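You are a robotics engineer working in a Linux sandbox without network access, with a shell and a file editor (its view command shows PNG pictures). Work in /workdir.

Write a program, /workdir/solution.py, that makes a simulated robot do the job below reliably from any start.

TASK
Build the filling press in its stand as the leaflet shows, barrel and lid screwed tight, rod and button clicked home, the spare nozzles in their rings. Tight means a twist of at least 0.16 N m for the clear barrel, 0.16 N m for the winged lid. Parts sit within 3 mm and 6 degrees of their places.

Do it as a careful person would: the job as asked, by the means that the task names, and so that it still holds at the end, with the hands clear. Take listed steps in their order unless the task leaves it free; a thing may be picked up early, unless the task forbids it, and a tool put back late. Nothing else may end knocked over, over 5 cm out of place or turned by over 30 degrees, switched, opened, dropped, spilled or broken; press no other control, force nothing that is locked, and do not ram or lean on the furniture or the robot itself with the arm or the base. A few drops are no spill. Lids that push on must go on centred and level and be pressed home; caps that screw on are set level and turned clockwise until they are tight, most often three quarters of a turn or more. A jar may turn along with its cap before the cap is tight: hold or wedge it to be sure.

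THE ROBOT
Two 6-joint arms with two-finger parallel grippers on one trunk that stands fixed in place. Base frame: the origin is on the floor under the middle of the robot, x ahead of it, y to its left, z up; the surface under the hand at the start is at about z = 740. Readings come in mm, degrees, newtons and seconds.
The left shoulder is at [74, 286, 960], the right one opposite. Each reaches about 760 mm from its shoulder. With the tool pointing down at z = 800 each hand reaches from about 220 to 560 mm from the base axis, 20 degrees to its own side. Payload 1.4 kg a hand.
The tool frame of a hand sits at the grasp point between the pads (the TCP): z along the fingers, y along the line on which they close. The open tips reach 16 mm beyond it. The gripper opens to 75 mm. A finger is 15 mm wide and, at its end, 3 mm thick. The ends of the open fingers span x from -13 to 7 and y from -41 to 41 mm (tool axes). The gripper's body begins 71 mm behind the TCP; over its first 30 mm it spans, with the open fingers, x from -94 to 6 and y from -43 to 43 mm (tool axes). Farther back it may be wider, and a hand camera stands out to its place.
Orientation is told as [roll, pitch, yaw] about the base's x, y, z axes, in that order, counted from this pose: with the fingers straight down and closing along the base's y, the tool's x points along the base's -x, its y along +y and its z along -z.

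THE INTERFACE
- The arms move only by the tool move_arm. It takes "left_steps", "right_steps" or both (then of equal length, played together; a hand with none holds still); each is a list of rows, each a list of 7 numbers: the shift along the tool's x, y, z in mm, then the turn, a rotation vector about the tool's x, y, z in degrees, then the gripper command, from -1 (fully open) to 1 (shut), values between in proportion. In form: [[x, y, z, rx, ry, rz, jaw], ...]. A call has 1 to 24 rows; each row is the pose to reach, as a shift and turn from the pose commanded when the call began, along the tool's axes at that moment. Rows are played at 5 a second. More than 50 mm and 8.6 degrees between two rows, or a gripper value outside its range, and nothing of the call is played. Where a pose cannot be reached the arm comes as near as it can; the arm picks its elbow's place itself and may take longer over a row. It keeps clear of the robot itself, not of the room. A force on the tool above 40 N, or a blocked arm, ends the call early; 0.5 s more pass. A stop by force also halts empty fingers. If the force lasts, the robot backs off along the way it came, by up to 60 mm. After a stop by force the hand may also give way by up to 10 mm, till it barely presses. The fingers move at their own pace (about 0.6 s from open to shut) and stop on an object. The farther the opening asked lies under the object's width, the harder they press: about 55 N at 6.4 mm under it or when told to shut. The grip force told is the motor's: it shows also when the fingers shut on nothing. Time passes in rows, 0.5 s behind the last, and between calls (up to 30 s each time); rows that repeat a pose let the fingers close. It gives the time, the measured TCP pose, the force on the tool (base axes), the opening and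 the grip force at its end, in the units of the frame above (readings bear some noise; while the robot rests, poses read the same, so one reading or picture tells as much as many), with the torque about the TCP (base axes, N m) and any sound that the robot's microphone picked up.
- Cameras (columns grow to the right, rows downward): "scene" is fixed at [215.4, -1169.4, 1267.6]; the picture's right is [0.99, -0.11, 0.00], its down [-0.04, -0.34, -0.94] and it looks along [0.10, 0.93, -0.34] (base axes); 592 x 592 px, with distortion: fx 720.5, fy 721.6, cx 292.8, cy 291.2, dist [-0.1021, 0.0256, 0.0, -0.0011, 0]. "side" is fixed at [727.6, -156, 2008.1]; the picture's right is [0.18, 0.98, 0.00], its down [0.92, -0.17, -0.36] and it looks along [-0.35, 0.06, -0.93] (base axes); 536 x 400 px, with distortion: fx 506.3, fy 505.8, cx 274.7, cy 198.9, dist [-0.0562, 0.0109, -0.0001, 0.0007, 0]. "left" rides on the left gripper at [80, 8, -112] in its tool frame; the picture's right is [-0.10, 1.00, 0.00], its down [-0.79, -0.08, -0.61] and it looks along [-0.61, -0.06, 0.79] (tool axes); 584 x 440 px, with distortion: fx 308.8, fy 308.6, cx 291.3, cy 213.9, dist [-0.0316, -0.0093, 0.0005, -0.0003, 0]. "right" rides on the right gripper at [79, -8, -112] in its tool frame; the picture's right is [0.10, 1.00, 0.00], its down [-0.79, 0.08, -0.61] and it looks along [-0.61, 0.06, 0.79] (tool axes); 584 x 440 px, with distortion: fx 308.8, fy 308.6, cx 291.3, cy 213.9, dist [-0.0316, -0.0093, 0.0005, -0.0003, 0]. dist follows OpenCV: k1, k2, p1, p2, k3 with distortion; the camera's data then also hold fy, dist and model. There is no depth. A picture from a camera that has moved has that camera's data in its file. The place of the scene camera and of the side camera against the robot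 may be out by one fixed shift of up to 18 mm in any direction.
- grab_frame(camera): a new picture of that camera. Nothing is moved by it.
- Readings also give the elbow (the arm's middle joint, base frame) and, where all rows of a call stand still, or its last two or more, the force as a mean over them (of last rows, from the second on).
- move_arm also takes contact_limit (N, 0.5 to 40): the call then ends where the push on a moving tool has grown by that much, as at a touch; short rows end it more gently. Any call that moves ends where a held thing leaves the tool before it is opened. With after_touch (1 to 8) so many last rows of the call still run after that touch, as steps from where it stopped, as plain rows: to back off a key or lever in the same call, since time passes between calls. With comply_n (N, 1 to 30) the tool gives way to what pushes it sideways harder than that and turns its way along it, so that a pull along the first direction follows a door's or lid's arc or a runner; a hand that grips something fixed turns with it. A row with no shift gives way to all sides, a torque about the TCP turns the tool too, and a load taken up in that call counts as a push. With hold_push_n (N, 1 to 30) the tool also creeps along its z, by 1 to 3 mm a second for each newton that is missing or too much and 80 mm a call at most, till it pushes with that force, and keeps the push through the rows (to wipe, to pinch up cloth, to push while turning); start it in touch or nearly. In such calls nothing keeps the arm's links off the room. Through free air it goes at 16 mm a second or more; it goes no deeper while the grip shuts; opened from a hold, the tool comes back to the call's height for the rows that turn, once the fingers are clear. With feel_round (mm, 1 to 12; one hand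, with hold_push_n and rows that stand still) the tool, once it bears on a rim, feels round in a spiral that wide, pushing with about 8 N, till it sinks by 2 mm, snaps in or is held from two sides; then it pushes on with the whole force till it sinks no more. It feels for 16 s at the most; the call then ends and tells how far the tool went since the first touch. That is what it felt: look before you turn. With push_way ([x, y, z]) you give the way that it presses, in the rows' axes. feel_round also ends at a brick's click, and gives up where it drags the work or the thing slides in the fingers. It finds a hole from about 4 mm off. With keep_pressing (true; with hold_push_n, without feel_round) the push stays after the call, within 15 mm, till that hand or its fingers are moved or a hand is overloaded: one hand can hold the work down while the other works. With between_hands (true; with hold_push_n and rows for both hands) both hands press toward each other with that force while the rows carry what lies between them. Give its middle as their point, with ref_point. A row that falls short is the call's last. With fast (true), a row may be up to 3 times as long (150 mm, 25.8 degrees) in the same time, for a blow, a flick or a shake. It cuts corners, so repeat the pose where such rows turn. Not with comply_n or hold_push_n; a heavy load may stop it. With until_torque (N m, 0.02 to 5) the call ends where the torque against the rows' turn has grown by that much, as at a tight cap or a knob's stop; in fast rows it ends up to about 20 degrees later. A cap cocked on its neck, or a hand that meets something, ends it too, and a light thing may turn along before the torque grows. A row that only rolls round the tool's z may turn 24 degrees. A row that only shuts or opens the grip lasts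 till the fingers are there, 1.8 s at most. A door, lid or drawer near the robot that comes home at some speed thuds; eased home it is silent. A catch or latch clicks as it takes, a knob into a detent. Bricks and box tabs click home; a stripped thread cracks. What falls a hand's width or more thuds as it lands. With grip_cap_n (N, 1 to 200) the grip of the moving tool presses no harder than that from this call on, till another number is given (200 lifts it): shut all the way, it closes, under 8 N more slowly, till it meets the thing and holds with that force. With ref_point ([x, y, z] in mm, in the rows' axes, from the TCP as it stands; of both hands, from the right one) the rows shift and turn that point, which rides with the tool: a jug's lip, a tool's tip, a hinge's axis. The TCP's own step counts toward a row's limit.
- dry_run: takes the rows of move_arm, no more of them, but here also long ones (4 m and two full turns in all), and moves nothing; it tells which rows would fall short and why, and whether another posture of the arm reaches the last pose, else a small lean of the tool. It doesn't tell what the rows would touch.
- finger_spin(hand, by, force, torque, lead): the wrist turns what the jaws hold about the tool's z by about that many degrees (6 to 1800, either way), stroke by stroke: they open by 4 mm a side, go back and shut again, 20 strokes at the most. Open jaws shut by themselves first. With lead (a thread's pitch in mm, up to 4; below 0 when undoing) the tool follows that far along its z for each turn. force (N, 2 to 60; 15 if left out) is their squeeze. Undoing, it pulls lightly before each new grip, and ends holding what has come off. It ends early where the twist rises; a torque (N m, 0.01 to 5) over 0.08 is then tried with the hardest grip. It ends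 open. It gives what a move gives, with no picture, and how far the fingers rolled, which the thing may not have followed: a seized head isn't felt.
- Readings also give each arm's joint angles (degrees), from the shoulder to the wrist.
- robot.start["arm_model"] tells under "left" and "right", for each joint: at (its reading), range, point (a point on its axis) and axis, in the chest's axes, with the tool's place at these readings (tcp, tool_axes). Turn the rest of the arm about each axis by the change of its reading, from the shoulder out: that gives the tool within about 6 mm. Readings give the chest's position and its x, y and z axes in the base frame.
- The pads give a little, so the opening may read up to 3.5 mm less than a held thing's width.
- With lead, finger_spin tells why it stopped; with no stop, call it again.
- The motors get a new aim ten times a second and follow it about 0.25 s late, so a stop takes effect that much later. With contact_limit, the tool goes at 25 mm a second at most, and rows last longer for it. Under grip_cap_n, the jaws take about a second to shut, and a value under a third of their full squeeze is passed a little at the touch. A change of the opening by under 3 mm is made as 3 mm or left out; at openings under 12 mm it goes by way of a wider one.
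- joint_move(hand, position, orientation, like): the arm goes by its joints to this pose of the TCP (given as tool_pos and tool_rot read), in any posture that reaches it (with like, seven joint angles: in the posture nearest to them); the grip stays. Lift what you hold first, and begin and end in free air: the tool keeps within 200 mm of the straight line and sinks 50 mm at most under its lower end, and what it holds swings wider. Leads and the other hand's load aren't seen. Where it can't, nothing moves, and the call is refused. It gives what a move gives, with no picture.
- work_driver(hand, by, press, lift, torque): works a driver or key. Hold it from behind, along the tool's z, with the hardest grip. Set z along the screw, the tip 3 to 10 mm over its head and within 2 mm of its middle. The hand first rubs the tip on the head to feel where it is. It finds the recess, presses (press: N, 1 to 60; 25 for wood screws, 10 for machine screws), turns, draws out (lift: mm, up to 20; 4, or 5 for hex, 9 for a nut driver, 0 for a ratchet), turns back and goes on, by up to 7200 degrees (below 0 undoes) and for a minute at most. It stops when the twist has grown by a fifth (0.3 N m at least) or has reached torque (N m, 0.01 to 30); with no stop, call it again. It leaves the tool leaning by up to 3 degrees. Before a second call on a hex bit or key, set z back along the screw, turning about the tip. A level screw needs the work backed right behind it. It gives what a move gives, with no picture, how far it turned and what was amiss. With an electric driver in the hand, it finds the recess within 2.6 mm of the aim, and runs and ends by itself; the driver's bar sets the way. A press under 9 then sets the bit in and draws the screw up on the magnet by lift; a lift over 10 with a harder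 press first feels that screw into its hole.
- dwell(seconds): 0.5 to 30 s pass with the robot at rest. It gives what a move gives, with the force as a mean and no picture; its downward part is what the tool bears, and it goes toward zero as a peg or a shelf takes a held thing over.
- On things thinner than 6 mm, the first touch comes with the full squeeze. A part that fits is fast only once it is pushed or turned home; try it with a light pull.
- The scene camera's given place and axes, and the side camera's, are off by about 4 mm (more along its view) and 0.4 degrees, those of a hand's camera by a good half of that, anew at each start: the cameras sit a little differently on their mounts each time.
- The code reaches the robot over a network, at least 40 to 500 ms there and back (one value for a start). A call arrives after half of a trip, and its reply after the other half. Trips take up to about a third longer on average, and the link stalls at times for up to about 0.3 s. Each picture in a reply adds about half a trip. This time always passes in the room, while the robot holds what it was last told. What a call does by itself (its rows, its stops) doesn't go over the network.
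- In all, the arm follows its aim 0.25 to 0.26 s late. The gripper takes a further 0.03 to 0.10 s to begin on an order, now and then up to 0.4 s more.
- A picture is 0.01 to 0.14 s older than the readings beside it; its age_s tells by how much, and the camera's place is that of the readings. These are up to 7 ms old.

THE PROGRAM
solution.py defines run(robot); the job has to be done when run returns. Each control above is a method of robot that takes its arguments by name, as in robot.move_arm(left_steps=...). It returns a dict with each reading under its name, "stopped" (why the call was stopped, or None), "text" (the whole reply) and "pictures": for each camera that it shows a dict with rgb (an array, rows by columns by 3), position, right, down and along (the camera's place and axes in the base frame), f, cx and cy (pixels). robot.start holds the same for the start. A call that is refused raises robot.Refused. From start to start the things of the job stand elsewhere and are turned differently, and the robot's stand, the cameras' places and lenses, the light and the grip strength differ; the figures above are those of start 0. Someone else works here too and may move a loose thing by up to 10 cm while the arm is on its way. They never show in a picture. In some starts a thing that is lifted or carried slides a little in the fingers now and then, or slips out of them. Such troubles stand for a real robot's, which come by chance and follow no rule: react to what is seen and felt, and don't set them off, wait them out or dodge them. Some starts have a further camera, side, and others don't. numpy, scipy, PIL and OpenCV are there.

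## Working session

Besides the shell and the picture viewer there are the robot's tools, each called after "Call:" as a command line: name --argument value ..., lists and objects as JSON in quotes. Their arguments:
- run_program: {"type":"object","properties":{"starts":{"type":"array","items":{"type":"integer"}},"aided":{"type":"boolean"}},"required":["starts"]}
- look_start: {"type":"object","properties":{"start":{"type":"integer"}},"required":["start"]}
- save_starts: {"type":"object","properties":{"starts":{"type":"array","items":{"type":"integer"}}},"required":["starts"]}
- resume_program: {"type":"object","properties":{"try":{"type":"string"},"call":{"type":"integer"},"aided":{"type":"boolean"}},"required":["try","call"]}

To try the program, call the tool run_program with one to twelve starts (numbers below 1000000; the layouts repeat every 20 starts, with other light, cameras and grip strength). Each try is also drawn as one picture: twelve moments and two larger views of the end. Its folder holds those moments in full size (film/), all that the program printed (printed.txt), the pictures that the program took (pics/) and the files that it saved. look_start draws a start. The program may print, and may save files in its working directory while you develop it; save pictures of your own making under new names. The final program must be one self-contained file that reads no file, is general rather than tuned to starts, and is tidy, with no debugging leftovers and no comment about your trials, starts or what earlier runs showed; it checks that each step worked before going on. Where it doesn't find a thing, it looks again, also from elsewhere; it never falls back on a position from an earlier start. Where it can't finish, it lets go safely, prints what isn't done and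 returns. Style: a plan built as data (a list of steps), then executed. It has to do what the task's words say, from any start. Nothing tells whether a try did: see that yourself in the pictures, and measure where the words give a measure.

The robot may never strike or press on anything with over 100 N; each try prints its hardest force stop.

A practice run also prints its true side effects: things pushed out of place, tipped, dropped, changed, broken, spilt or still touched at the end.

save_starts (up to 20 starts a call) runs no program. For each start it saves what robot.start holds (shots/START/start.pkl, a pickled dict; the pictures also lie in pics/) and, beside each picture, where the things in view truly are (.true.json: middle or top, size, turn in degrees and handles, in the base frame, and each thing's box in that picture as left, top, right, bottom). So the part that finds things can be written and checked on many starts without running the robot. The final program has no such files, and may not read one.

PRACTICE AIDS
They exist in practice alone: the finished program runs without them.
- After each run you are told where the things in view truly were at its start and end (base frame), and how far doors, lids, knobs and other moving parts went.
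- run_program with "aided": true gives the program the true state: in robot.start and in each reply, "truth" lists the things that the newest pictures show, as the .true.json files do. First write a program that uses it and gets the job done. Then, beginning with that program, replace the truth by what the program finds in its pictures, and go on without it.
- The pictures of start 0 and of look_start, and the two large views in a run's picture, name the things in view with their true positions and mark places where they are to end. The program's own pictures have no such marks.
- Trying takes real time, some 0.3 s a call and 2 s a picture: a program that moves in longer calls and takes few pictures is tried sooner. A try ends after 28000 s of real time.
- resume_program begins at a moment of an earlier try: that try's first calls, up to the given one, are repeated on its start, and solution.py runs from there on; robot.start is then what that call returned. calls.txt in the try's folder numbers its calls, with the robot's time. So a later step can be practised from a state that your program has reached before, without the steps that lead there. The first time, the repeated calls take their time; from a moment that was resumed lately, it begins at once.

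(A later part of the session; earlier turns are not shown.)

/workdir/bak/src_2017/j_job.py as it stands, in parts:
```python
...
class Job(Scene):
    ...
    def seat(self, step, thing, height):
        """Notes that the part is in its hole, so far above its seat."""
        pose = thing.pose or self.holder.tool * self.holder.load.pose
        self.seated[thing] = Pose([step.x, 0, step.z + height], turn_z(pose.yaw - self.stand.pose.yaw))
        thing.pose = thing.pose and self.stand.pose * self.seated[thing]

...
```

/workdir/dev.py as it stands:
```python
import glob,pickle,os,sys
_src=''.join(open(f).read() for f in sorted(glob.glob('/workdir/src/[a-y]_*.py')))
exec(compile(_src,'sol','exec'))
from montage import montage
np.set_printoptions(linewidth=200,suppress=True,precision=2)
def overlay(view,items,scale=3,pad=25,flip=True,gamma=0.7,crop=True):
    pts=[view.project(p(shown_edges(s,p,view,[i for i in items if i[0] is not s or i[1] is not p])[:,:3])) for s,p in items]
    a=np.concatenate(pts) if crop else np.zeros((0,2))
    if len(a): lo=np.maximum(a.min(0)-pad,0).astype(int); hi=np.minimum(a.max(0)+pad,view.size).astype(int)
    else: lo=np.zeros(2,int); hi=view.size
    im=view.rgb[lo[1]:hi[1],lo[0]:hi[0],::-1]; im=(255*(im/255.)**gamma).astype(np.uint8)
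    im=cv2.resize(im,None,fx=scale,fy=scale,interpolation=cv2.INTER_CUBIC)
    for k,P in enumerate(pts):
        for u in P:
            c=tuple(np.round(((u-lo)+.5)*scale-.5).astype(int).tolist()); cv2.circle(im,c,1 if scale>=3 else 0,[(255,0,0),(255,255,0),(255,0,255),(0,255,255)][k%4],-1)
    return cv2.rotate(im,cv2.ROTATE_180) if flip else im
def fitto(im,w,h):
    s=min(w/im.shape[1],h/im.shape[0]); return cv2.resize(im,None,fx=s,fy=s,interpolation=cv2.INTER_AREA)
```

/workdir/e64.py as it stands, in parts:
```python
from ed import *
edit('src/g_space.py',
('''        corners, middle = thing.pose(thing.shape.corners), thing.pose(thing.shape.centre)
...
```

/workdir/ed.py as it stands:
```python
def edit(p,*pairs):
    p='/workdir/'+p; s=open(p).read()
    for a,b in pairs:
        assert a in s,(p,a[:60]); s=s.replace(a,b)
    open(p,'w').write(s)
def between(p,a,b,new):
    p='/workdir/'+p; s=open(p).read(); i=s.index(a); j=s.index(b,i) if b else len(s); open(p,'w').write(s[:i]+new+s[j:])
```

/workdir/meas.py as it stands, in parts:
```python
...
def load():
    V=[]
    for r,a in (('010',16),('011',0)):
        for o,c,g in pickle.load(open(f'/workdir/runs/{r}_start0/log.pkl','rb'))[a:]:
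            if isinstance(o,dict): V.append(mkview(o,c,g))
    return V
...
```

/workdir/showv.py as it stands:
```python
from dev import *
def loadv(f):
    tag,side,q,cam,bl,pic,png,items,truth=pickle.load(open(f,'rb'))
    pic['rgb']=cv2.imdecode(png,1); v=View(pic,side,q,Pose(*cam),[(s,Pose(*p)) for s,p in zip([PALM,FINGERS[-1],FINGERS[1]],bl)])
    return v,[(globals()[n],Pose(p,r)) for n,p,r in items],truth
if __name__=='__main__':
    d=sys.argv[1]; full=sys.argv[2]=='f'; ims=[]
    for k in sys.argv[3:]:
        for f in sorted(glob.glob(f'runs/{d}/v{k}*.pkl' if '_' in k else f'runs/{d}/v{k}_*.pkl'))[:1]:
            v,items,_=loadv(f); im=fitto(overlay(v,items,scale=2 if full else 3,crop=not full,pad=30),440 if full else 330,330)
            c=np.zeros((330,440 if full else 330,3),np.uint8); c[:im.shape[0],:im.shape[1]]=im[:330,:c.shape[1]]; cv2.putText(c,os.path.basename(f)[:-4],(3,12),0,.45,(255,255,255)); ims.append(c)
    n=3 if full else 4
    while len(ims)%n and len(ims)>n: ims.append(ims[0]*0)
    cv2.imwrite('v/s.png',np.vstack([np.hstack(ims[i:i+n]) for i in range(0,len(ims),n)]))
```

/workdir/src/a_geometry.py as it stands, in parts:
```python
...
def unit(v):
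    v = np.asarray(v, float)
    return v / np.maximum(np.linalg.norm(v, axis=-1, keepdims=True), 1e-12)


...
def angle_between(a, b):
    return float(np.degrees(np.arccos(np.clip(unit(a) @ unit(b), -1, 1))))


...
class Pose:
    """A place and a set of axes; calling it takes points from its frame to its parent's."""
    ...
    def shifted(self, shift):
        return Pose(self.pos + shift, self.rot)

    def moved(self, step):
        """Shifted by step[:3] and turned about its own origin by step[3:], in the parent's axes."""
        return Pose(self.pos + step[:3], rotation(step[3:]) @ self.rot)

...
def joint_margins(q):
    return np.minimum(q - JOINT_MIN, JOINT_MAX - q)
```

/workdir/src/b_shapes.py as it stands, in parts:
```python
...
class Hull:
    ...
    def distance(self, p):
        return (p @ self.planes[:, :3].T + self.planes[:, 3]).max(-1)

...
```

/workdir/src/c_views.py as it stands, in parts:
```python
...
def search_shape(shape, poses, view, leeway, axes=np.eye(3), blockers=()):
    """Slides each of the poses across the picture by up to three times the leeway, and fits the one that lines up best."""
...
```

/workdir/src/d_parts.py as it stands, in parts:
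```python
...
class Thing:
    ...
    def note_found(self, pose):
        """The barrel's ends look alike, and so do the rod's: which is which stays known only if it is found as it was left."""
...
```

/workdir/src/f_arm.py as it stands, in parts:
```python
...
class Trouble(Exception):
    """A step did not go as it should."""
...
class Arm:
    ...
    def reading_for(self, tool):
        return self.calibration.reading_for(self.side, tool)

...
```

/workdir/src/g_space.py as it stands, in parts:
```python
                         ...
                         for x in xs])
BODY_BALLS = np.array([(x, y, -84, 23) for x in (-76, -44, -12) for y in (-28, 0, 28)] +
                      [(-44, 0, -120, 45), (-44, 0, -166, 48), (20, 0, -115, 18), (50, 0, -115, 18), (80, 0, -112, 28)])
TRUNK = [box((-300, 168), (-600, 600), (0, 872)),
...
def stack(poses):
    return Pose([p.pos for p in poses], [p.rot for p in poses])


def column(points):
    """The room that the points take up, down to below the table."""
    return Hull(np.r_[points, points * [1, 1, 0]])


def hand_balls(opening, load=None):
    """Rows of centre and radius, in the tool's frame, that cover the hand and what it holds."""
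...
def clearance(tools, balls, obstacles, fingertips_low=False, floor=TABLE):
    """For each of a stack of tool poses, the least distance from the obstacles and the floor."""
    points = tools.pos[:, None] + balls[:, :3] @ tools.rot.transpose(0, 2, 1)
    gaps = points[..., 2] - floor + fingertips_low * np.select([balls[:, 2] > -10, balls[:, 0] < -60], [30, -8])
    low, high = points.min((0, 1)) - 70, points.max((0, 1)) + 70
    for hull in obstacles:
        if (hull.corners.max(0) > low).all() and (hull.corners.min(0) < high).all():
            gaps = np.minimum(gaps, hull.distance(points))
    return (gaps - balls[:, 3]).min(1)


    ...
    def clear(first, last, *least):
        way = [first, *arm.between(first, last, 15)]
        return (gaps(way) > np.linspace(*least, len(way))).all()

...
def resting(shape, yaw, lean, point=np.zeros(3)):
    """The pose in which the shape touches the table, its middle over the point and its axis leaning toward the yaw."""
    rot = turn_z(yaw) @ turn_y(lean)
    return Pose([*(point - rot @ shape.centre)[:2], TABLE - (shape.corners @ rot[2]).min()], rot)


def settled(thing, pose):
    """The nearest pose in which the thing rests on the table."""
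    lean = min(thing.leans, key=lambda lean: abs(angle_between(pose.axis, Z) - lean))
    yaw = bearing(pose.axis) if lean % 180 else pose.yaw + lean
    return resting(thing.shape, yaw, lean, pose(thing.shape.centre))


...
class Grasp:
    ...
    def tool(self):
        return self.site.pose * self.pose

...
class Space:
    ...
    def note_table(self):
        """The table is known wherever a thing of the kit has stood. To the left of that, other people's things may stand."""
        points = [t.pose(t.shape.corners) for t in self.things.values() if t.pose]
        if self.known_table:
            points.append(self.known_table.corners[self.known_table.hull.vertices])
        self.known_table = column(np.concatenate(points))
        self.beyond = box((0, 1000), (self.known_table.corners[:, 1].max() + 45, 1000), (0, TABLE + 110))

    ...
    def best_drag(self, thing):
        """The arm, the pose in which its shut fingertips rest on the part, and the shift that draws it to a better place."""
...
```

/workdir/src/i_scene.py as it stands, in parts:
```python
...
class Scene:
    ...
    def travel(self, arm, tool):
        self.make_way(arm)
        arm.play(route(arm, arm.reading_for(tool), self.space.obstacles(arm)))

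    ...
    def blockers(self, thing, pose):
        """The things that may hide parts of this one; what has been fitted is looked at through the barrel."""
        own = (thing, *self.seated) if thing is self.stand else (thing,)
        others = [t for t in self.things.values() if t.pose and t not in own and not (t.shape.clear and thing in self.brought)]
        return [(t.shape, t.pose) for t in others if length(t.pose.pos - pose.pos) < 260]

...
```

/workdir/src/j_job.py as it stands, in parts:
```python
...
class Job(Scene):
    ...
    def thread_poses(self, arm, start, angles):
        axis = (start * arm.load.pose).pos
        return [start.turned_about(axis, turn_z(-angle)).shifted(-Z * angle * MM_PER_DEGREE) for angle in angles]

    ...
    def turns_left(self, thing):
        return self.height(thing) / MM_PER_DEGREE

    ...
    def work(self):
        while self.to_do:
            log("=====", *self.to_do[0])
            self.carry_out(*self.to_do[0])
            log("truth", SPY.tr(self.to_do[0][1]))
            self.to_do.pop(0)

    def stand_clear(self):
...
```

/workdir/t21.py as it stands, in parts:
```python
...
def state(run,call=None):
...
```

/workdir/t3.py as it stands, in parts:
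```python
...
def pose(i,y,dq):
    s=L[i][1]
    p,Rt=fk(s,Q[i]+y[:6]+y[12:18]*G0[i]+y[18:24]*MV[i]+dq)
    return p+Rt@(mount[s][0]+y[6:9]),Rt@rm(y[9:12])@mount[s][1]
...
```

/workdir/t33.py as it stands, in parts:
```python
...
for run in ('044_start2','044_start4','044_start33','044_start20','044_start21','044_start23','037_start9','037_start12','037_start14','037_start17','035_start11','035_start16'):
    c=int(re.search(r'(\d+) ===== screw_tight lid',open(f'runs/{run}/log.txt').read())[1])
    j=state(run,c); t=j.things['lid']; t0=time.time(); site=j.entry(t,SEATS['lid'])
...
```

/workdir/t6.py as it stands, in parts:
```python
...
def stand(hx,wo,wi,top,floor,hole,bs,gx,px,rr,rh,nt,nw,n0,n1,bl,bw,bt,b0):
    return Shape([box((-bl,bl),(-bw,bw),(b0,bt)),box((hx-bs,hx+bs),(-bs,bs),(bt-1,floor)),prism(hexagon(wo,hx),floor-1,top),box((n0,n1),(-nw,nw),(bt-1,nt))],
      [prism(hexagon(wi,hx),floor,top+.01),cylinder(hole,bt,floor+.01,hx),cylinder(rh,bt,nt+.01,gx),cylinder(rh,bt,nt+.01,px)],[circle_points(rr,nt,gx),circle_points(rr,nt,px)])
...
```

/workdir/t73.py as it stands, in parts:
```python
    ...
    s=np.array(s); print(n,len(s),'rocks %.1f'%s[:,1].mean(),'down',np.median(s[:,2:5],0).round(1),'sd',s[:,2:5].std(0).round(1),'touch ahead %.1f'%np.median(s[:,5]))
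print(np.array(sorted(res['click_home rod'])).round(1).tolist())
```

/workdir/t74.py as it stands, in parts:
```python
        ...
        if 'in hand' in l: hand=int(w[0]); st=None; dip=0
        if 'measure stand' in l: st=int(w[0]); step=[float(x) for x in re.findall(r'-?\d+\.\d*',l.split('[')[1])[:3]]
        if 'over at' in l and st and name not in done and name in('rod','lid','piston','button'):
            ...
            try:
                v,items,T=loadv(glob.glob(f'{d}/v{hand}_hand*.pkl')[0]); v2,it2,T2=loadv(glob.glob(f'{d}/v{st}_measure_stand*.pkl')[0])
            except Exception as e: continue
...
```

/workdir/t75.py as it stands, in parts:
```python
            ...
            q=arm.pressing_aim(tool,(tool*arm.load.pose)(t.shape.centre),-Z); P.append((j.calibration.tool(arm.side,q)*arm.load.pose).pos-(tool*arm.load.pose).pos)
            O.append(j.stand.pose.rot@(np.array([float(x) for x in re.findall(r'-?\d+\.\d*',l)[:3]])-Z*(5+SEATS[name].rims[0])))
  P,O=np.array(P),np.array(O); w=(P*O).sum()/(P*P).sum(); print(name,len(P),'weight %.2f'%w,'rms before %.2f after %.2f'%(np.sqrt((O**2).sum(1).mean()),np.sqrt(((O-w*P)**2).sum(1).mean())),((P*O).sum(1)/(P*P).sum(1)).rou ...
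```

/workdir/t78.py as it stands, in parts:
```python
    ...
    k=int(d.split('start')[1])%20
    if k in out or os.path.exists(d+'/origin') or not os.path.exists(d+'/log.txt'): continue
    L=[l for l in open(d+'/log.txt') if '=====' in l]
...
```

```bash
cd /workdir && cat > t79.py <<'E'
"""the planner on synthetic layouts, with an ideal arm and ideal sight"""
from t21 import *
import time,traceback
L=pickle.load(open('lays.pkl','rb')); NOTES=[]
def note(*a,**k):
    if a[0] in('take','drag','  let down','TROUBLE','====='): NOTES.append(a)
dev.log=note; dev.report=lambda *a,**k:None
class SPY_:
    def tr(s,n): return None
dev.SPY=SPY_()
def play(self,aims,pace=35,**o):
    self.q=self.aim=np.array(aims[-1]); self.width=self.opening if not self.load else self.load.hold.width-1
    if joint_margins(self.q).min()<-0.5 or self.q[2]<14: raise Trouble('out of reach %s'%self.q.round())
Arm.play=play; Arm.take_aim=lambda s:None; Arm.look=lambda s:None
def move_to(s,tool,pace=12): s.play([s.reading_for(tool)])
Arm.move_to=move_to; Arm.grip=lambda s,f:setattr(s,'opening',0.0); Arm.holding=property(lambda s:s.load is not None)
Arm.loaded_tool=lambda s:s.tool
Arm.may_descend=lambda s,tool,rise,op:clearance(stack([tool]),hand_balls(op),TRUNK,floor=0)[0]>8
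class Ideal(Job):
    def measure(s,thing,view,least,without=None,turn=6): return thing.pose
    def measure_load(s,arm,view): pass
    def measure_stand(s,view,without=None,may_lean=False): return s.stand.pose
    def check(s,t,a): pass
    def press_moved(s,*a,**k): return None
    def locate(s,t,p): t.note_found(settled(t,t.pose))
    def lower(s,arm,seat,place,tool):
        arm.move_to(tool.shifted(Z*seat.above)); arm.move_to(tool.shifted(Z*seat.rests))
        return 0 if seat.trial and s.wrong else seat.rests
    def turn(s,arm,start,first,last,push):
        t=arm.load.thing
        if t in s.seated: s.seated[t]=s.seated[t].moved([0,0,(first-last)*MM_PER_DEGREE,0,0,first-last])
        arm.move_to(s.thread_poses(arm,start,[last])[0])
        return 0.9 if t in s.seated and s.turns_left(t)<-15 else 0.1
    def turn_over(s,t): super().turn_over(t); s.wrong=False
    def push(s,arm,*f): arm.heard='snap'
    def drag(s,t):
        c=s.space.best_drag(t)
        if not c: raise Trouble(f'the {t.name} lies where no hand can get at it')
        note('drag',t.name); s.travel(c[0],c[1].shifted(Z*35)); t.pose=t.pose.shifted(c[2])
def foot(t): return t.pose(t.shape.corners)*[1,1,0]+Z*700
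def gap(a,b): return min(column(a.pose(a.shape.corners)).distance(foot(b)).min(),column(b.pose(b.shape.corners)).distance(foot(a)).min())
def layout(seed):
    rng=np.random.default_rng(seed); o=L[rng.integers(20)]; j=state(o['run'],o['call']); j.__class__=Ideal; j.wrong=rng.random()<.3; j.things['barrel'].top_known=False
    for s,a in j.arms.items(): a.q=a.aim=PARKED[s]
    off=o['off'].copy(); T=j.things
    for t in T.values(): t.pose=None
    def draw(n,jit):
        src=L[rng.integers(20)]; p=Pose(*src['poses'][n]); return p(T[n].shape.centre)[:2]-src['off']+rng.normal(0,jit,2),p
    for n in ['stand','block','barrel','lid','ring','button','piston','green nozzle','pink nozzle','yellow nozzle']:
        t=T[n]
        for _ in range(3000):
            xy,p=draw(n,20 if n in('stand','block') else 35)
            lo,hi={'stand':((260,-275),(530,50)),'block':((230,-35),(335,135))}.get(n,((190,-320),(605,280)))
            if (xy<lo).any() or (xy>hi).any(): continue
            yaw={'stand':rng.choice([-90,90])+rng.uniform(-18,18),'block':-90+rng.uniform(-14,14)}.get(n,rng.uniform(0,360))
            lean=69 if 'nozzle' in n and rng.random()<.035 else t.leans[0]
            t.pose=resting(t.shape,yaw,lean,np.r_[xy+off,0])
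            if min(h.distance(t.pose(t.shape.corners)).min() for h in j.space.leaflets)>18 and all(gap(t,u)>(4 if n=='barrel' or lean==69 else 18) for u in T.values() if u.pose and u is not t): break
    T['rod'].pose=T['block'].pose*Pose(ROD_HOLE)
    j.space.known_table=None; j.space.note_table()
    return j
def simulate(seed):
    j=layout(seed); NOTES.clear(); t0=time.time(); start={n:(t.pose(t.shape.centre)[:2].round().tolist(),round(angle_between(t.pose.axis,Z))) for n,t in j.things.items()}
    import io,contextlib as c
    try:
        with c.redirect_stdout(io.StringIO()): j.work(); j.stand_clear()
        res='ok'
    except Trouble as e: res='FAIL '+str(e)
    except Exception as e: res='CRASH '+traceback.format_exc()
    odd=[f'{n[0].strip()} {n[1] if n[0]!="  let down" else ""}' for n in NOTES if n[0] in('drag','  let down','TROUBLE')]
    name=j.to_do[0][1] if j.to_do else None
    print(seed,res,'takes',sum(n[0]=='take' for n in NOTES),list(dict.fromkeys(odd)),(start[name],'stand',start['stand'][0]) if name else '',round(time.time()-t0),flush=True)
    return j
if __name__=='__main__':
    for seed in range(int(sys.argv[1]),int(sys.argv[2])): simulate(seed)
E
export OMP_NUM_THREADS=1 OPENBLAS_NUM_THREADS=1; timeout 200 python3 t79.py 0 6
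```

```text
0 ok takes 0 []  15
1 ok takes 0 []  8
2 ok takes 0 []  14
3 ok takes 0 []  14
4 ok takes 0 []  9
5 ok takes 0 []  8
```

```bash
cd /workdir && sed -i "s/j=layout(seed); NOTES.clear()/j=layout(seed); dev.log=note; NOTES.clear()/" t79.py && export OMP_NUM_THREADS=1 OPENBLAS_NUM_THREADS=1; (timeout 560 python3 t79.py 0 100 > o1.txt &) ; timeout 560 python3 t79.py 100 200 > o2.txt; sleep 3; cat o1.txt o2.txt | wc -l; cat o1.txt o2.txt | grep -v "ok takes [0-9]* \[\]" | cut -c1-260
```

```text
96
9 ok takes 17 ['let down ']  18
16 ok takes 13 ['let down ']  12
19 ok takes 12 ['let down ']  10
27 ok takes 12 ['let down ']  10
39 ok takes 13 ['let down ']  12
109 ok takes 12 ['let down ']  10
119 ok takes 12 ['let down ']  11
135 ok takes 15 ['let down ']  18
138 ok takes 13 ['let down ']  12
```

```bash
cd /workdir && cat > e65.py <<'E'
from ed import *
edit('src/g_space.py',
('''for y in (-28, 0, 28)] +
''','''for y in (-28, 0, 28)] + [(-88, y, -76, 12) for y in (-38, 0, 38)] +
'''),
('[30, -8])','[30, -5])'))
E
python3 e65.py; cp o1.txt o1_old.txt; cp o2.txt o2_old.txt; export OMP_NUM_THREADS=1 OPENBLAS_NUM_THREADS=1; (timeout 560 python3 t79.py 0 100 > o1.txt &) ; timeout 560 python3 t79.py 100 200 > o2.txt; sleep 3; cat o1.txt o2.txt | wc -l; cat o1.txt o2.txt | grep -v "ok takes [0-9]* \[\]" | cut -c1-260; join <(cat o1_old.txt o2_old.txt | awk '{print $1,$4}' | sort) <(cat o1.txt o2.txt | awk '{print $1,$4}' | sort) | awk '$2!=$3'
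```

```text
91
9 ok takes 17 ['let down ']  19
16 ok takes 13 ['let down ']  12
19 ok takes 12 ['let down ']  10
27 ok takes 12 ['let down ']  11
39 ok takes 13 ['let down ']  11
109 ok takes 12 ['let down ']  11
119 ok takes 12 ['let down ']  10
135 ok takes 15 ['let down ']  17
138 ok takes 13 ['let down ']  11
```

```bash
cd /workdir && cat > solution.py <<'E'
import cv2
def run(robot):
    for c in ('scene','side','right'):
        try:
            r=robot.grab_frame(camera=c); cv2.imwrite(f'z_{c}.png',r['pictures'][c]['rgb'][...,::-1])
            print(c,[(t['name'],t['centre'],t['foot_top_z'],t['tilt'],t['yaw']) for t in r['truth'] if t['name'] in('piston','plunger rod','clear barrel')])
        except Exception as e: print(c,e)
E
```

```text
(no output)
```

Call:
resume_program --try "064_start65" --call 864 --aided true

```text
start 65: the program ran to its end; ended at 1388 s after 3 calls; force stops 0; side effects: fp rod is still touched; picture: runs/068_start65/film.png
truly, at the start (base frame, mm): press stand middle [577.0, -15.0, 765.0], turned -90.0 degrees; nozzle ring middle [472.0, 74.0, 747.0], turned 149.0 degrees; pink nozzle middle [608.0, 182.0, 759.0], turned 43.0 degrees; yellow nozzle middle [517.0, 266.0, 759.0], turned 42.0 degrees; green nozzle middle [313.0, 134.0, 759.0], turned 20.0 degrees; piston middle [502.0, -185.0, 751.0], turned 2.0 degrees; clear barrel middle [363.0, 4.0, 760.0], turned -10.0 degrees; plunger rod middle [393.0, 89.0, 798.0], turned -82.0 degrees; winged lid middle [385.0, -105.0, 751.0], turned -174.0 degrees; thumb button middle [673.0, -97.0, 752.0], turned -4.0 degrees; drying block middle [383.0, 154.0, 756.0], turned -82.0 degrees; green felt pen middle [447.0, 414.0, 758.0], turned -90.0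 degrees; pen rest middle [447.0, 409.0, 749.0], turned -90.0 degrees; crank handle middle [347.0, 460.0, 756.0], turned -90.0 degrees; thumb nut middle [522.0, 420.0, 747.0], turned -90.0 degrees; purple pen holder middle [590.0, 415.0, 782.0], turned -90.0 degrees
truly, at the end (base frame, mm): press stand middle [576.0, -15.0, 765.0], turned -91.0 degrees; nozzle ring middle [577.0, 25.0, 791.0], turned 149.0 degrees; pink nozzle middle [574.0, -76.0, 779.0], turned -31.0 degrees; yellow nozzle middle [578.0, 25.0, 782.0], turned -45.0 degrees; green nozzle middle [575.0, -34.0, 779.0], turned -28.0 degrees; piston middle [578.0, 25.0, 812.0], turned 5.0 degrees; clear barrel middle [577.0, 25.0, 837.0], turned -152.0 degrees; plunger rod middle [572.0, 22.0, 867.0], turned 160.0 degrees; winged lid middle [457.0, -82.0, 751.0], turned -170.0 degrees; thumb button middle [673.0, -97.0, 752.0], turned -4.0 degrees; crank handle middle [347.0, 460.0, 756.0], turned -90.0 degrees; drying block middle [382.0, 155.0, 756.0], turned -82.0 degrees; rubber chuck middle [347.0, 525.0, 750.0], turned -90.0 degrees; leaflet middle [835.0, -28.0, 873.0], turned -96.0 degrees; green felt pen middle [447.0, 414.0, 758.0], turned -90.0 degrees; small wheel middle [427.0, 525.0, 754.0], turned -90.0 degrees
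scene [('piston', [578.0, 25.0, 812.0], [801.0, 824.0], 0, 5.0), ('clear barrel', [577.0, 25.0, 837.0], [787.0, 887.0], 0, -152.0), ('plunger rod', [572.0, 22.0, 867.0], [812.0, 921.0], 8, 160.0)]
side [('piston', [578.0, 25.0, 812.0], [801.0, 824.0], 0, 5.0), ('clear barrel', [577.0, 25.0, 837.0], [787.0, 887.0], 0, -152.0), ('plunger rod', [572.0, 22.0, 867.0], [812.0, 921.0], 8, 160.0)]
right [('piston', [578.0, 25.0, 812.0], [801.0, 824.0], 0, 5.0), ('clear barrel', [577.0, 25.0, 837.0], [787.0, 887.0], 0, -152.0), ('plunger rod', [572.0, 22.0, 867.0], [812.0, 921.0], 8, 160.0)]
```

```bash
cd /workdir && sed -n 75,173p src/c_views.py; python3 showv.py 064_start65 c 841_hand 846_hand 872_hand 900_hand 948_hand 953_hand 979_hand 1007_hand
```

```text
        points = pixels[:, None] + normals[:, None] * offsets[None, :, None]
        across, along = 0.75 * normals[:, None], normals[:, None, ::-1] * [1, -1]
        change = sum(self.sample(self.tone, points + across + k * along) -
                     self.sample(self.tone, points - across + k * along) for k in (-1.2, 0, 1.2))
        return np.linalg.norm(change, axis=2) / (4.5 * self.sample(self.grain, pixels[:, None]))

    def nearest_edges(self, pixels, normals, reach):
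        """The offset of the likeliest edge along each normal, and a weight that is 0 where there is none."""
        offsets = np.arange(-np.ceil(reach) - 1, np.ceil(reach) + 1.01, 0.5)
        strength = self.contrast(pixels, normals, offsets)
        left, mid, right = strength[:, :-2], strength[:, 1:-1], strength[:, 2:]
        merit = np.where((mid >= left) & (mid > right) & (mid > 1.8), mid / (mid + 6), 0)
        best = (merit * np.exp(-(offsets[1:-1] / reach) ** 2)).argmax(1)
        rows = np.arange(len(best))
        a, b, c = left[rows, best], mid[rows, best], right[rows, best]
        offset = offsets[1:-1][best] + 0.25 * np.clip((c - a) / np.maximum(2 * b - a - c, 1e-6), -1, 1)
        return offset, np.minimum(merit[rows, best] * 2, 1)


@dataclass
class Fit:
    pose: Pose
    match: float = 0.0       # share of the visible edges that were found in the pictures
    count: int = 0           # number of visible edge points
    information: np.ndarray = None  # inverse covariance of the pose, from the pictures alone


def shown_edges(shape, pose, view, blockers=()):
    edges = shape.visible_edges(pose, view.camera.pos, [*(b for b in view.blockers if b[0] is not shape), *blockers])
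    return edges[view.shows(view.project(pose(edges[:, :3])), 3)]


def shift_scores(shape, pose, view, shifts, blockers=(), most=200):
    """For each shift of the shape, how well its edges line up with those of the picture (up to 1)."""
    edges = shown_edges(shape, pose, view, blockers)
    if len(edges) < 8:
        return np.zeros(len(shifts))
    edges = edges[np.linspace(0, len(edges) - 1, min(most, len(edges))).astype(int)]
    nx, ny = view.trace(edges, pose)[1].T
    lines = view.sample(view.lines, view.project(pose(edges[:, :3]) + shifts[:, None]))
    return (lines[..., 0] * (nx * nx - ny * ny) + lines[..., 1] * 2 * nx * ny).mean(1)


def grid(radius, step):
    """Points of a level square grid within the radius."""
    steps = np.arange(-np.floor(radius / step), np.floor(radius / step) + 1) * step
    points = np.stack(np.meshgrid(steps, steps, [0]), -1).reshape(-1, 3)
    return points[np.linalg.norm(points, axis=1) <= radius + step / 2]


def fit_shape(shape, pose, views, leeway, axes=np.eye(3), blockers=(), reach=4.0):
    """Moves the shape onto the edges in the views.

    leeway tells how far it may lie from the pose along and about the given axes.
    """
    prior, frame = pose, block_diag(axes, axes)
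    stiffness = frame @ np.diag(1 / np.square(leeway)) @ frame.T
    fit, shown = Fit(pose), []
    for k, radius in enumerate(np.r_[np.geomspace(reach, 1.5, 5), 1.5, 1.5]):
        if k in (0, 3):
            shown = [(view, shown_edges(shape, pose, view, blockers)) for view in views]
            shown = [(view, edges) for view, edges in shown if len(edges) >= 8]
        if not shown:
            return Fit(pose)
        normal, slope, found = stiffness.copy(), stiffness @ pose.step_to(prior), []
        for view, edges in shown:
            pixels, normals = view.trace(edges, pose)
            offset, weight = view.nearest_edges(pixels, normals, radius)
            found.append((weight > 0) & (abs(offset) < 1.0))
            points = pose(edges[:, :3])
            pull = np.stack([((view.project(points + 0.1 * axis) - pixels) * normals).sum(1) * 10 for axis in (X, Y, Z)], 1)
            rows = np.c_[pull, np.radians(np.cross(points - pose.pos, pull))]
            weight = weight / (1 + (offset / (0.4 * radius)) ** 2) / max(1.0, len(edges) / 200)
            normal += rows.T @ (rows * weight[:, None])
            slope += rows.T @ (offset * weight)
        pose = pose.moved(np.linalg.solve(normal, slope))
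        found = np.concatenate(found)
        fit = Fit(pose, float(found.mean()), len(found), normal - stiffness)
    return fit


def search_shape(shape, poses, view, leeway, axes=np.eye(3), blockers=()):
    """Slides each of the poses across the picture by up to three times the leeway, and fits the one that lines up best."""
    spread = axes @ np.diag(np.square(leeway[:3])) @ axes.T
    edges = shown_edges(shape, poses[len(poses) // 2], view, blockers)
    sight = poses[len(poses) // 2](edges[:, :3].mean(0) if len(edges) else shape.centre) - view.camera.pos
    across = np.linalg.svd(sight[None])[2][1:]
    slides = grid(3 * max(leeway[:3]), 1.2 * length(sight) / view.focal[0])[:, :2]
    shifts = slides @ np.linalg.solve(across @ spread @ across.T, across @ spread)
    unlikely = (shifts @ np.linalg.inv(spread) * shifts).sum(1) / 9
    shifts, unlikely = shifts[unlikely <= 1], unlikely[unlikely <= 1]
    best, score = poses[0], -np.inf
    for pose in poses:
        scores = shift_scores(shape, pose, view, shifts, blockers) - 0.06 * unlikely
        if scores.max() > score:
            best, score = pose.shifted(shifts[scores.argmax()]), scores.max()
    return fit_shape(shape, best, [view], leeway, axes, blockers, reach=2.5)
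```

View /workdir/v/s.png

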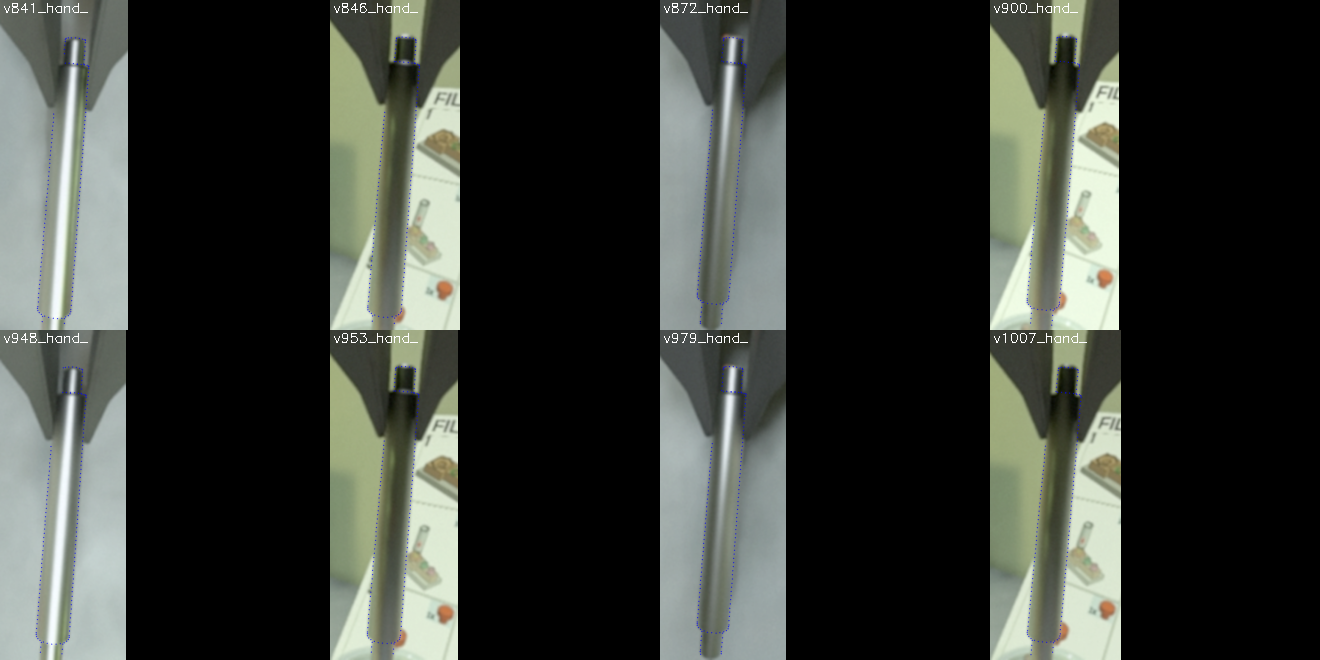

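```bash
cd /workdir && cat > t80.py <<'E'
from showv import *
import re,dev,inspect
src=open('src/c_views.py').read(); src=src[src.index('def fit_shape'):src.index('def search_shape')]
src=src.replace("prior, frame = pose, block_diag(axes, axes)","prior, frame = pose, block_diag(axes, axes)\n    if PIVOT[0] is not None: frame[3:, :3] = np.radians(np.cross(PIVOT[0] - pose.pos, axes.T)).T")
dev.PIVOT=[None]; exec(src,dev.__dict__)
rows={}
for d in sorted(glob.glob('runs/05[0-8]_*')+glob.glob('runs/06[0-5]_*')):
    if not os.path.exists(d+'/log.txt') or os.path.exists(d+'/origin'): continue
    L=open(d+'/log.txt').read().split('\n'); name=None; done=set()
    for l in L:
        w=l.split()
        nums=lambda s:[float(x) for x in re.findall(r'-?\d+\.\d*',s)]
        if '=====' in l: name=' '.join(w[2:]); st=None; down=None
        if 'in hand' in l: hand=int(w[0]); st=None; step=nums(l[l.index('['):])
        if 'measure stand' in l: st=int(w[0])
        if ' down at' in l and 'shaken' not in l and st: down=nums(l.split(' at ')[1])[:3]
        if name in('click_home rod','screw_tight barrel','set_in piston','screw_tight lid','click_home button','set_in ring') and down and name not in done and ('snap' in l or name!='click_home rod'):
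            done.add(name)
            try: v,items,T=loadv(glob.glob(f'{d}/v{hand}_hand*.pkl')[0]); v2,it2,T2=loadv(glob.glob(f'{d}/v{st}_measure_stand*.pkl')[0])
            except Exception as e: continue
            tool=v.blockers[0][1]; ahead=unit(np.cross(tool.rot[:,1],Z)); off=it2[0][1].rot@down
            shape,fit=items[0]; gripped=tool*((tool.inverse*fit).moved(-np.array(step)))
            out=[angle_between(tool.axis,-Z),off@ahead,step[4]]
            for piv,lee in ((None,(1.5,1,1.5,.5,2,1)),(tool(GRIP_POINT),(1.5,1,1.5,.5,2,1)),(tool(GRIP_POINT),(1,1,1,.5,1,1)),(tool(GRIP_POINT),(1.5,1,1.5,.5,4,1))):
                dev.PIVOT[0]=piv; f=search_shape(shape,[gripped],v,lee,tool.rot); out+=[(off+f.pose.pos-fit.pos)@ahead]
            out+=[(off+gripped.pos-fit.pos)@ahead]
            rows.setdefault(name,[]).append(out)
for n,r in rows.items():
    r=np.array(r); print(n,len(r),'mean',r[:,3:].mean(0).round(1),'sd',r[:,3:].std(0).round(2),'corr with fitted pitch %.2f'%np.corrcoef(r[:,1],r[:,2])[0,1])
r=np.array(sorted(rows['click_home rod'])); print(r.round(1))
E
timeout 550 python3 t80.py
```

```text
set_in ring 46 mean [ 0.2  0.2  0.2  0.2 -0. ] sd [0.79 0.79 0.79 0.79 0.92] corr with fitted pitch 0.10
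screw_tight barrel 42 mean [-0.6 -0.6 -0.6 -0.6 -0.7] sd [1.34 1.34 1.34 1.33 1.55] corr with fitted pitch 0.14
set_in piston 42 mean [-0.9 -0.9 -1.1 -0.9 -1.8] sd [2.62 2.62 2.65 2.62 2.78] corr with fitted pitch -0.14
click_home rod 33 mean [0.9 0.8 1.  1.  0.3] sd [2.58 2.67 2.67 2.7  2.66] corr with fitted pitch -0.40
screw_tight lid 33 mean [1.3 1.3 1.3 1.3 1.1] sd [1.25 1.25 1.26 1.25 1.45] corr with fitted pitch -0.06
click_home button 33 mean [-0.8 -0.8 -0.6 -0.8 -0.2] sd [0.89 0.89 0.96 0.89 1.21] corr with fitted pitch -0.31
[[ 13.9   2.4  -0.2   2.4   2.4   2.4   2.4   1.8]
 [ 14.    4.7  -0.7   3.1   3.    2.8   3.    1.8]
 [ 14.5   2.2  -0.2   2.2   2.2   2.3   2.2   1.5]
 [ 14.5   4.3  -1.3   4.3   4.8   5.3   4.8   3.5]
 [ 14.5   1.4  -1.1   1.4   1.6   1.5   1.5  -1.1]
 [ 22.5   0.    0.1   0.    0.1   0.3   0.1   1.4]
 [ 22.7   3.1  -0.8   2.3   2.3   2.3   2.3   1.2]
 [ 27.9   1.6  -0.4   2.2   2.4   2.4   2.4   1.2]
 [ 28.5   0.5  -1.2   0.5   0.7   0.7   0.7  -1.4]
 [ 28.8  -3.4   0.5  -3.4  -3.6  -3.7  -3.6  -3.8]
 [ 29.3   1.1  -0.5   1.1   1.2   1.3   1.2   1.2]
 [ 29.3   1.1  -0.1   1.1   1.3   1.3   1.3   0.4]
 [ 29.4   1.6  -0.    1.5   1.5   1.3   1.6   0.2]
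 [ 29.8   1.   -0.7   1.8   2.    2.1   2.    0.8]
 [ 30.    1.5  -1.1   1.3   1.3   1.3   1.3   0.5]
 [ 30.2   1.7   0.1   1.7   1.7   1.5   1.7  -0.3]
 [ 30.3   2.4   1.6   2.4   2.    2.9   2.    2. ]
 [ 35.1   0.1   1.2   0.1   1.    1.3   0.4  -0.9]
 [ 36.2   2.8  -0.5   2.8   3.1   2.8   3.2   0.2]
 [ 44.3   0.8   2.2   1.1   1.2   0.8   1.2   0.4]
 [ 44.7   1.4   1.1   1.4   1.3   1.1   1.3  -0.6]
 [ 45.1  -0.7   1.3  -0.7  -1.   -1.1  -1.   -2.2]
 [ 45.7   4.4  -6.   -9.7  -9.8  -9.8  -9.8 -10.1]
 [ 45.9  -1.5   1.3  -1.4  -1.8  -1.1  -1.9  -2.4]
 [ 51.2  -1.5   1.6  -1.5  -1.9  -1.7  -2.1  -1.2]
 [ 51.7   2.4   1.    1.2   0.8   1.1   0.7   2.6]
 [ 58.5   0.   -0.6   0.1  -0.5  -0.5  -0.6   0.6]
 [ 58.6  -0.7   0.5  -0.7  -0.5  -0.5  -0.4  -0.5]
 [ 58.9   0.5  -1.3   0.5  -1.5   1.6   4.1   2. ]
 [ 59.2   5.6   0.8   5.6   5.8   5.8   5.7   6. ]
 [ 59.2   4.4  -0.6   4.4   4.1   4.1   4.1   4.7]
 [ 68.4  -0.8  -0.4  -0.8  -0.4  -0.7  -0.1  -1.2]
 [ 68.9   0.7  -0.1   0.7   0.9   0.7   1.1   0.5]]
```

```bash
cd /workdir && python3 final.py && sed -n 1,30p solution.py && grep -n "#" solution.py | grep -v -- "------" | cut -c1-200 | sed -E 's/^([0-9]+):.*#/\1 #/' 
```

```text
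unbound set()
unused ['_', '__call__', '__mul__', 'click_home', 'run', 'screw_tight', 'set_in', 'try_thread', 'turn_over']
 unused in outline {'eye'}
2410 lines; long: [(575, 144), (1231, 142), (1783, 143), (1976, 143)]
"""Builds the filling press in its stand with a two-armed robot.

The hands first photograph the table. From those pictures the program works out how far the
arms truly are from their readings and where the parts lie. It then carries out PLAN: each part
is measured from close by, picked up, measured again in the fingers, set in its place and checked.
Lengths are in mm, angles in degrees, forces in N and torques in N m.
"""
import contextlib
import copy
import functools
import itertools
from dataclasses import dataclass, replace

import cv2
import numpy as np
from scipy.fft import fft2, ifft2
from scipy.linalg import block_diag
from scipy.sparse import coo_matrix
from scipy.sparse.csgraph import connected_components
from scipy.spatial import ConvexHull, distance_matrix
from scipy.spatial.transform import Rotation

TABLE = 740.0
X, Y, Z = np.eye(3)


# ---------------------------------------------------------------- geometry

def unit(v):
    v = np.asarray(v, float)
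123 # N m per degree
377 # what the joints were off in this picture alone
466 # share of the visible edges that were found in the pictures
467 # number of visible edge points
468 # inverse covariance of the pose, from the pictures alone
586 # the height on the part down to which they reach
587 # the headings on the part along which the hand may lie
589 # whether the hand comes from the part's lower end
590 # the least way up that gets the fingers clear of the part
591 # how much wider than the part the fingers open at most
592 # whether the part may turn as the fingers close
599 # its shares of red, green and blue; none if it is clear or mirrors
600 # the leans of its axis at which it can rest on the table, the usual one first
601 # the least turn about its axis after which it looks the same; 0 if it is round
603 # of the grip
604 # as far as it pulls the soft arm down
607 # None while it is held or not found
608 # whether the pose has the right one of two like ends for its top
609 # whether track of its like ends has ever been lost
610 # whether it has just been found again where it was
866 # how far friction keeps a moving joint behind its aim
867 # the spread of that lag at rest
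1016 # where a held part's axis passes between the pads
1149 # in the tool's frame
1150 # the same as the fingers took it, or after it last slid
1157 # how far the hand comes and goes straight up
1158 # things that the fingers may come close to
1159 # how much wider than the part the fingers open
1161 # the part may come there turned by any multiple of this
1162 # the clockwise turns that the hand must be able to give it there
1163 # for any turn but a half or a whole one
1182 # of the tool, in the part's frame
1214 # the grasps that did not work
1239 # leaning this way, the load hides its hole from the camera
1323 # the way it turns in a pinch
1551 # Poses of the left hand for looking over the table (x, y, z, heading, tilt, roll); the right hand's are their mirror images.
1556 # a faint match counts only where other views bear it out
1557 # How the press stands, in the stand's frame, when one side of its ring has climbed onto the pocket's rim.
1570 # in the stand's frame: the parts that are in their holes, and that were let go there
1571 # and how the press is moved if it leans
1691 # it may have caught on the wrong edges
1708 # lying, it mirrors the table, so that its outline is faint
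1837 # where the part is brought to first
1838 # where it may catch on its way down
1839 # where it comes to rest, or is let go if it drops
1840 # whether it falls the rest of the way
1841 # whether it goes over what is there, not into it
1842 # how far it is turned from its place as it is put on
1843 # how much farther from the hand's camera the hole lies than it seems to
1844 # whether it only goes on to try the thread; it first feels how high the rim is
1872 # how far ahead of its hole a part is lowered, try after try
1874 # keeps the ring flat in its pocket
1875 # how far a part that sinks deep into the barrel may draw it aside
1876 # lean, sideways force and radius of each round of feeling for a hole
1878 # as the joints show them, with 0.1 to 0.25 of friction
1879 # how much twist beyond tight, summed over readings in a row, makes sure of it
1880 # how far before the thread's end the firm grip takes over
1881 # how far a tight part is turned back till it comes free
1882 # a thread that has taken lets go only after it has been turned in and out again
2043 # the thread is two turns long, so the wings end as they begin: best along the stand
2345 # only one of its ends clicks
2404 # whatever went wrong, the hands must let go and draw back
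```

```bash
cd /workdir && for n in 575 1231 1783 1976; do sed -n ${n}p solution.py; done; cat src/b_shapes.py | sed -n 1,175p
```

```text
PISTON = Shape([Lathe([(0, 0), (15.7, 0), (16.65, 1), (16.65, 10.3), (15.2, 11.5), (9, 11.5), (9, 22.7), (6.2, 22.7), (6.2, 11.5), (0, 11.5)])])
        hulls = [*TRUNK, self.beyond, *self.leaflets] + [h for t in self.things.values() if t.pose and t not in without for h in self.room(t)]
        stand = search_shape(rest, [self.stand.pose], view, (3, 3, 1.8, 0.2, 0.2, 3), blockers=self.blockers(self.stand, self.stand.pose)).pose
            arm.play([arm.pressing_aim(start.shifted(shift * k), start(FINGERTIP) + shift * k, -Z * FIRM_PUSH) for k in np.linspace(0, 1, 20)])
# ---------------------------------------------------------------- shapes and their edges

EDGE_SPACING = 1.5


def line_points(a, b, spacing=EDGE_SPACING):
    """Points along a line, each with the line's direction."""
    count = max(1, int(length(b - a) / spacing))
    points = a + (b - a) * ((np.arange(count) + 0.5) / count)[:, None]
    return np.c_[points, np.tile(unit(b - a), (count, 1))]


def circle_points(radius, height, x=0.0):
    a = np.linspace(0, 2 * np.pi, max(12, int(2 * np.pi * radius / EDGE_SPACING)), endpoint=False) + 0.01
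    return np.c_[x + radius * np.cos(a), radius * np.sin(a), np.full(len(a), height), -np.sin(a), np.cos(a), 0 * a]


class Lathe:
    """A solid turned about an upright axis; its profile of (radius, height) runs anticlockwise."""
    CELL = 0.1

    def __init__(self, profile, x=0.0):
        self.profile, self.centre = np.array(profile, float), X * x
        self.low = self.profile[:, 1].min() - 1
        cells = (self.profile - [0, self.low]) / self.CELL
        self.section = np.zeros(np.ceil(cells.max(0))[::-1].astype(int) + 10, np.uint8)
        cv2.fillPoly(self.section, [np.round(cells * 16).astype(np.int32)], 1, shift=4)
        self.corners = np.array([turn_z(a) @ [r * 1.02, 0, h] for r, h in self.profile for a in range(0, 360, 30)]) + self.centre

    def contains(self, p):
        r = np.hypot(p[..., 0] - self.centre[0], p[..., 1]) / self.CELL + 0.5
        h = (p[..., 2] - self.low) / self.CELL + 0.5
        rows, columns = self.section.shape
        return self.section[np.clip(h, 0, rows - 1).astype(int), np.minimum(r, columns - 1).astype(int)] > 0

    def edges(self):
        return np.concatenate([circle_points(r, h, self.centre[0]) for r, h in self.profile if r > 0])

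    def outline(self, eye):
        """The lines along which the rising walls turn away from the eye, each with its outward normal."""
        eye, lines = eye - self.centre, []
        for (r0, h0), (r1, h1) in zip(self.profile, np.roll(self.profile, -1, 0)):
            if h1 - h0 < 1 or min(r0, r1) <= 0:
                continue
            slope = (r1 - r0) / (h1 - h0)
            cosine = (r0 + slope * (eye[2] - h0)) / max(length(eye[:2]), 1e-6)
            if abs(cosine) < 1:
                for sign in (-1, 1):
                    out = turn_z(bearing(eye) + sign * np.degrees(np.arccos(cosine)))[:, 0]
                    line = line_points(self.centre + out * r0 + Z * h0, self.centre + out * r1 + Z * h1)
                    lines.append(np.c_[line, np.tile(out, (len(line), 1))])
        return lines


class Tube(Lathe):
    """A clear tube, whose bore shows at the end that is nearer to the eye."""

    def __init__(self, radius, bore, height):
        super().__init__([(0, 0), (radius, 0), (radius, height), (0, height)])
        self.bore, self.height = bore, height

    def outline(self, eye):
        rim = circle_points(self.bore, self.height * (eye[2] > self.height / 2))
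        return [*super().outline(eye), np.c_[rim, np.zeros((len(rim), 3))]]


class Hull:
    """A convex solid."""

    def __init__(self, corners):
        self.corners = np.array(corners, float)
        self.hull = ConvexHull(self.corners)
        self.planes = np.unique(self.hull.equations.round(5), axis=0)

    def contains(self, p):
        return self.distance(p) < 0

    def distance(self, p):
        return (p @ self.planes[:, :3].T + self.planes[:, 3]).max(-1)

    def edges(self):
        hull, lines = self.hull, []
        for i, neighbours in enumerate(hull.neighbors):
            for k, j in enumerate(neighbours):
                if j > i and hull.equations[i, :3] @ hull.equations[j, :3] < 0.99:
                    lines.append(line_points(*self.corners[np.delete(hull.simplices[i], k)]))
        return np.concatenate(lines)

    def outline(self, eye):
        return []


def prism(outline, low, high):
    return Hull([(x, y, z) for x, y in outline for z in (low, high)])


def box(xs, ys, zs):
    return Hull(list(itertools.product(xs, ys, zs)))


def hexagon(across, x=0.0):
    """Two of its flats face along x."""
    return [turn_z(30 + 60 * k)[:2, 0] * across / np.sqrt(3) + [x, 0] for k in range(6)]


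def cylinder(radius, low, high, x=0.0):
    return Lathe([(0, low), (radius, low), (radius, high), (0, high)], x)


class Shape:
    """Solids less holes, with painted marks; it tells which of its edges an eye can see."""
    SIGHT_STEPS = np.r_[0.4, np.arange(1, 16, 1.0), np.arange(16, 60, 2.0), np.arange(60, 130, 4.0)]

    def __init__(self, solids, holes=(), marks=(), clear=False):
        self.solids, self.holes, self.clear = solids, holes, clear
        edges = np.concatenate([s.edges() for s in (*solids, *holes)])
        across = unit(np.cross(edges[:, 3:], [0.37, 0.61, 0.7]))
        angles = np.radians(np.arange(7, 360, 15.0))[:, None, None]
        around = np.cos(angles) * across + np.sin(angles) * np.cross(edges[:, 3:], across)
        inside = self.contains(edges[:, :3] + 0.7 * around)
        share = inside.mean(0)
        outward = -unit((around * inside[..., None]).sum(0))
        sharp = (share > 0.1) & (share < 0.9) & (abs(share - 0.5) > 0.08)
        painted = [np.c_[mark, np.tile(Z, (len(mark), 1))] for mark in marks]
        self.edges = np.concatenate([np.c_[edges, outward][sharp], *painted])
        self.corners = np.concatenate([solid.corners for solid in solids])
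        self.low, self.high = self.edges[:, :3].min(0), self.edges[:, :3].max(0)
        self.centre, self.radius = (self.low + self.high) / 2, length(self.high - self.low) / 2

    def contains(self, p):
        inside = np.any([s.contains(p) for s in self.solids], 0)
        return inside & ~np.any([h.contains(p) for h in self.holes], 0) if self.holes else inside

    def hides(self, points, eye):
        """Which of the points, given in this shape's frame, it covers from the eye."""
        hidden = np.zeros(len(points), bool)
        way = unit(eye - points)
        with np.errstate(divide="ignore", invalid="ignore"):
            a, b = (self.low - 1 - points) / way, (self.high + 1 - points) / way
        enter, leave = np.maximum(np.minimum(a, b).max(1), 0), np.maximum(a, b).min(1)
        crossing = np.nonzero(leave > enter)[0]
        if len(crossing):
            steps = self.SIGHT_STEPS[self.SIGHT_STEPS < (leave - enter)[crossing].max() + 4]
            samples = points[crossing, None] + way[crossing, None] * (enter[crossing, None] + steps)[..., None]
            hidden[crossing] = self.contains(samples).any(1)
        return hidden

    def visible_edges(self, pose, eye, blockers=()):
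        """Rows of point and direction, in this shape's frame; blockers are pairs of shape and pose."""
        own_eye = pose.inverse(eye)
        edges = np.concatenate([self.edges] + [line for s in self.solids for line in s.outline(own_eye)])
        lifted = edges[:, :3] + 0.25 * edges[:, 6:]
        shown = ~self.hides(lifted, own_eye) | self.clear
        for shape, place in blockers:
            shown[shown] = ~shape.hides((place.inverse * pose)(lifted[shown]), place.inverse(eye))
        return edges[shown, :6]


class Group:
    """Shapes that are fixed to one another, as pairs of shape and pose; none of them outweighs the others in a fit."""
    MOST_EDGES = 400

    def __init__(self, members):
        self.members, self.centre = members, np.mean([place(shape.centre) for shape, place in members], 0)

    def visible_edges(self, pose, eye, blockers=()):
        rows = []
        for shape, place in self.members:
            others = [(s, pose * p) for s, p in self.members if p is not place]
            edges = shape.visible_edges(pose * place, eye, [*blockers, *others])
            edges = edges[::len(edges) // self.MOST_EDGES + 1]
            rows.append(np.c_[place(edges[:, :3]), edges[:, 3:] @ place.rot.T])
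        return np.concatenate(rows)
```

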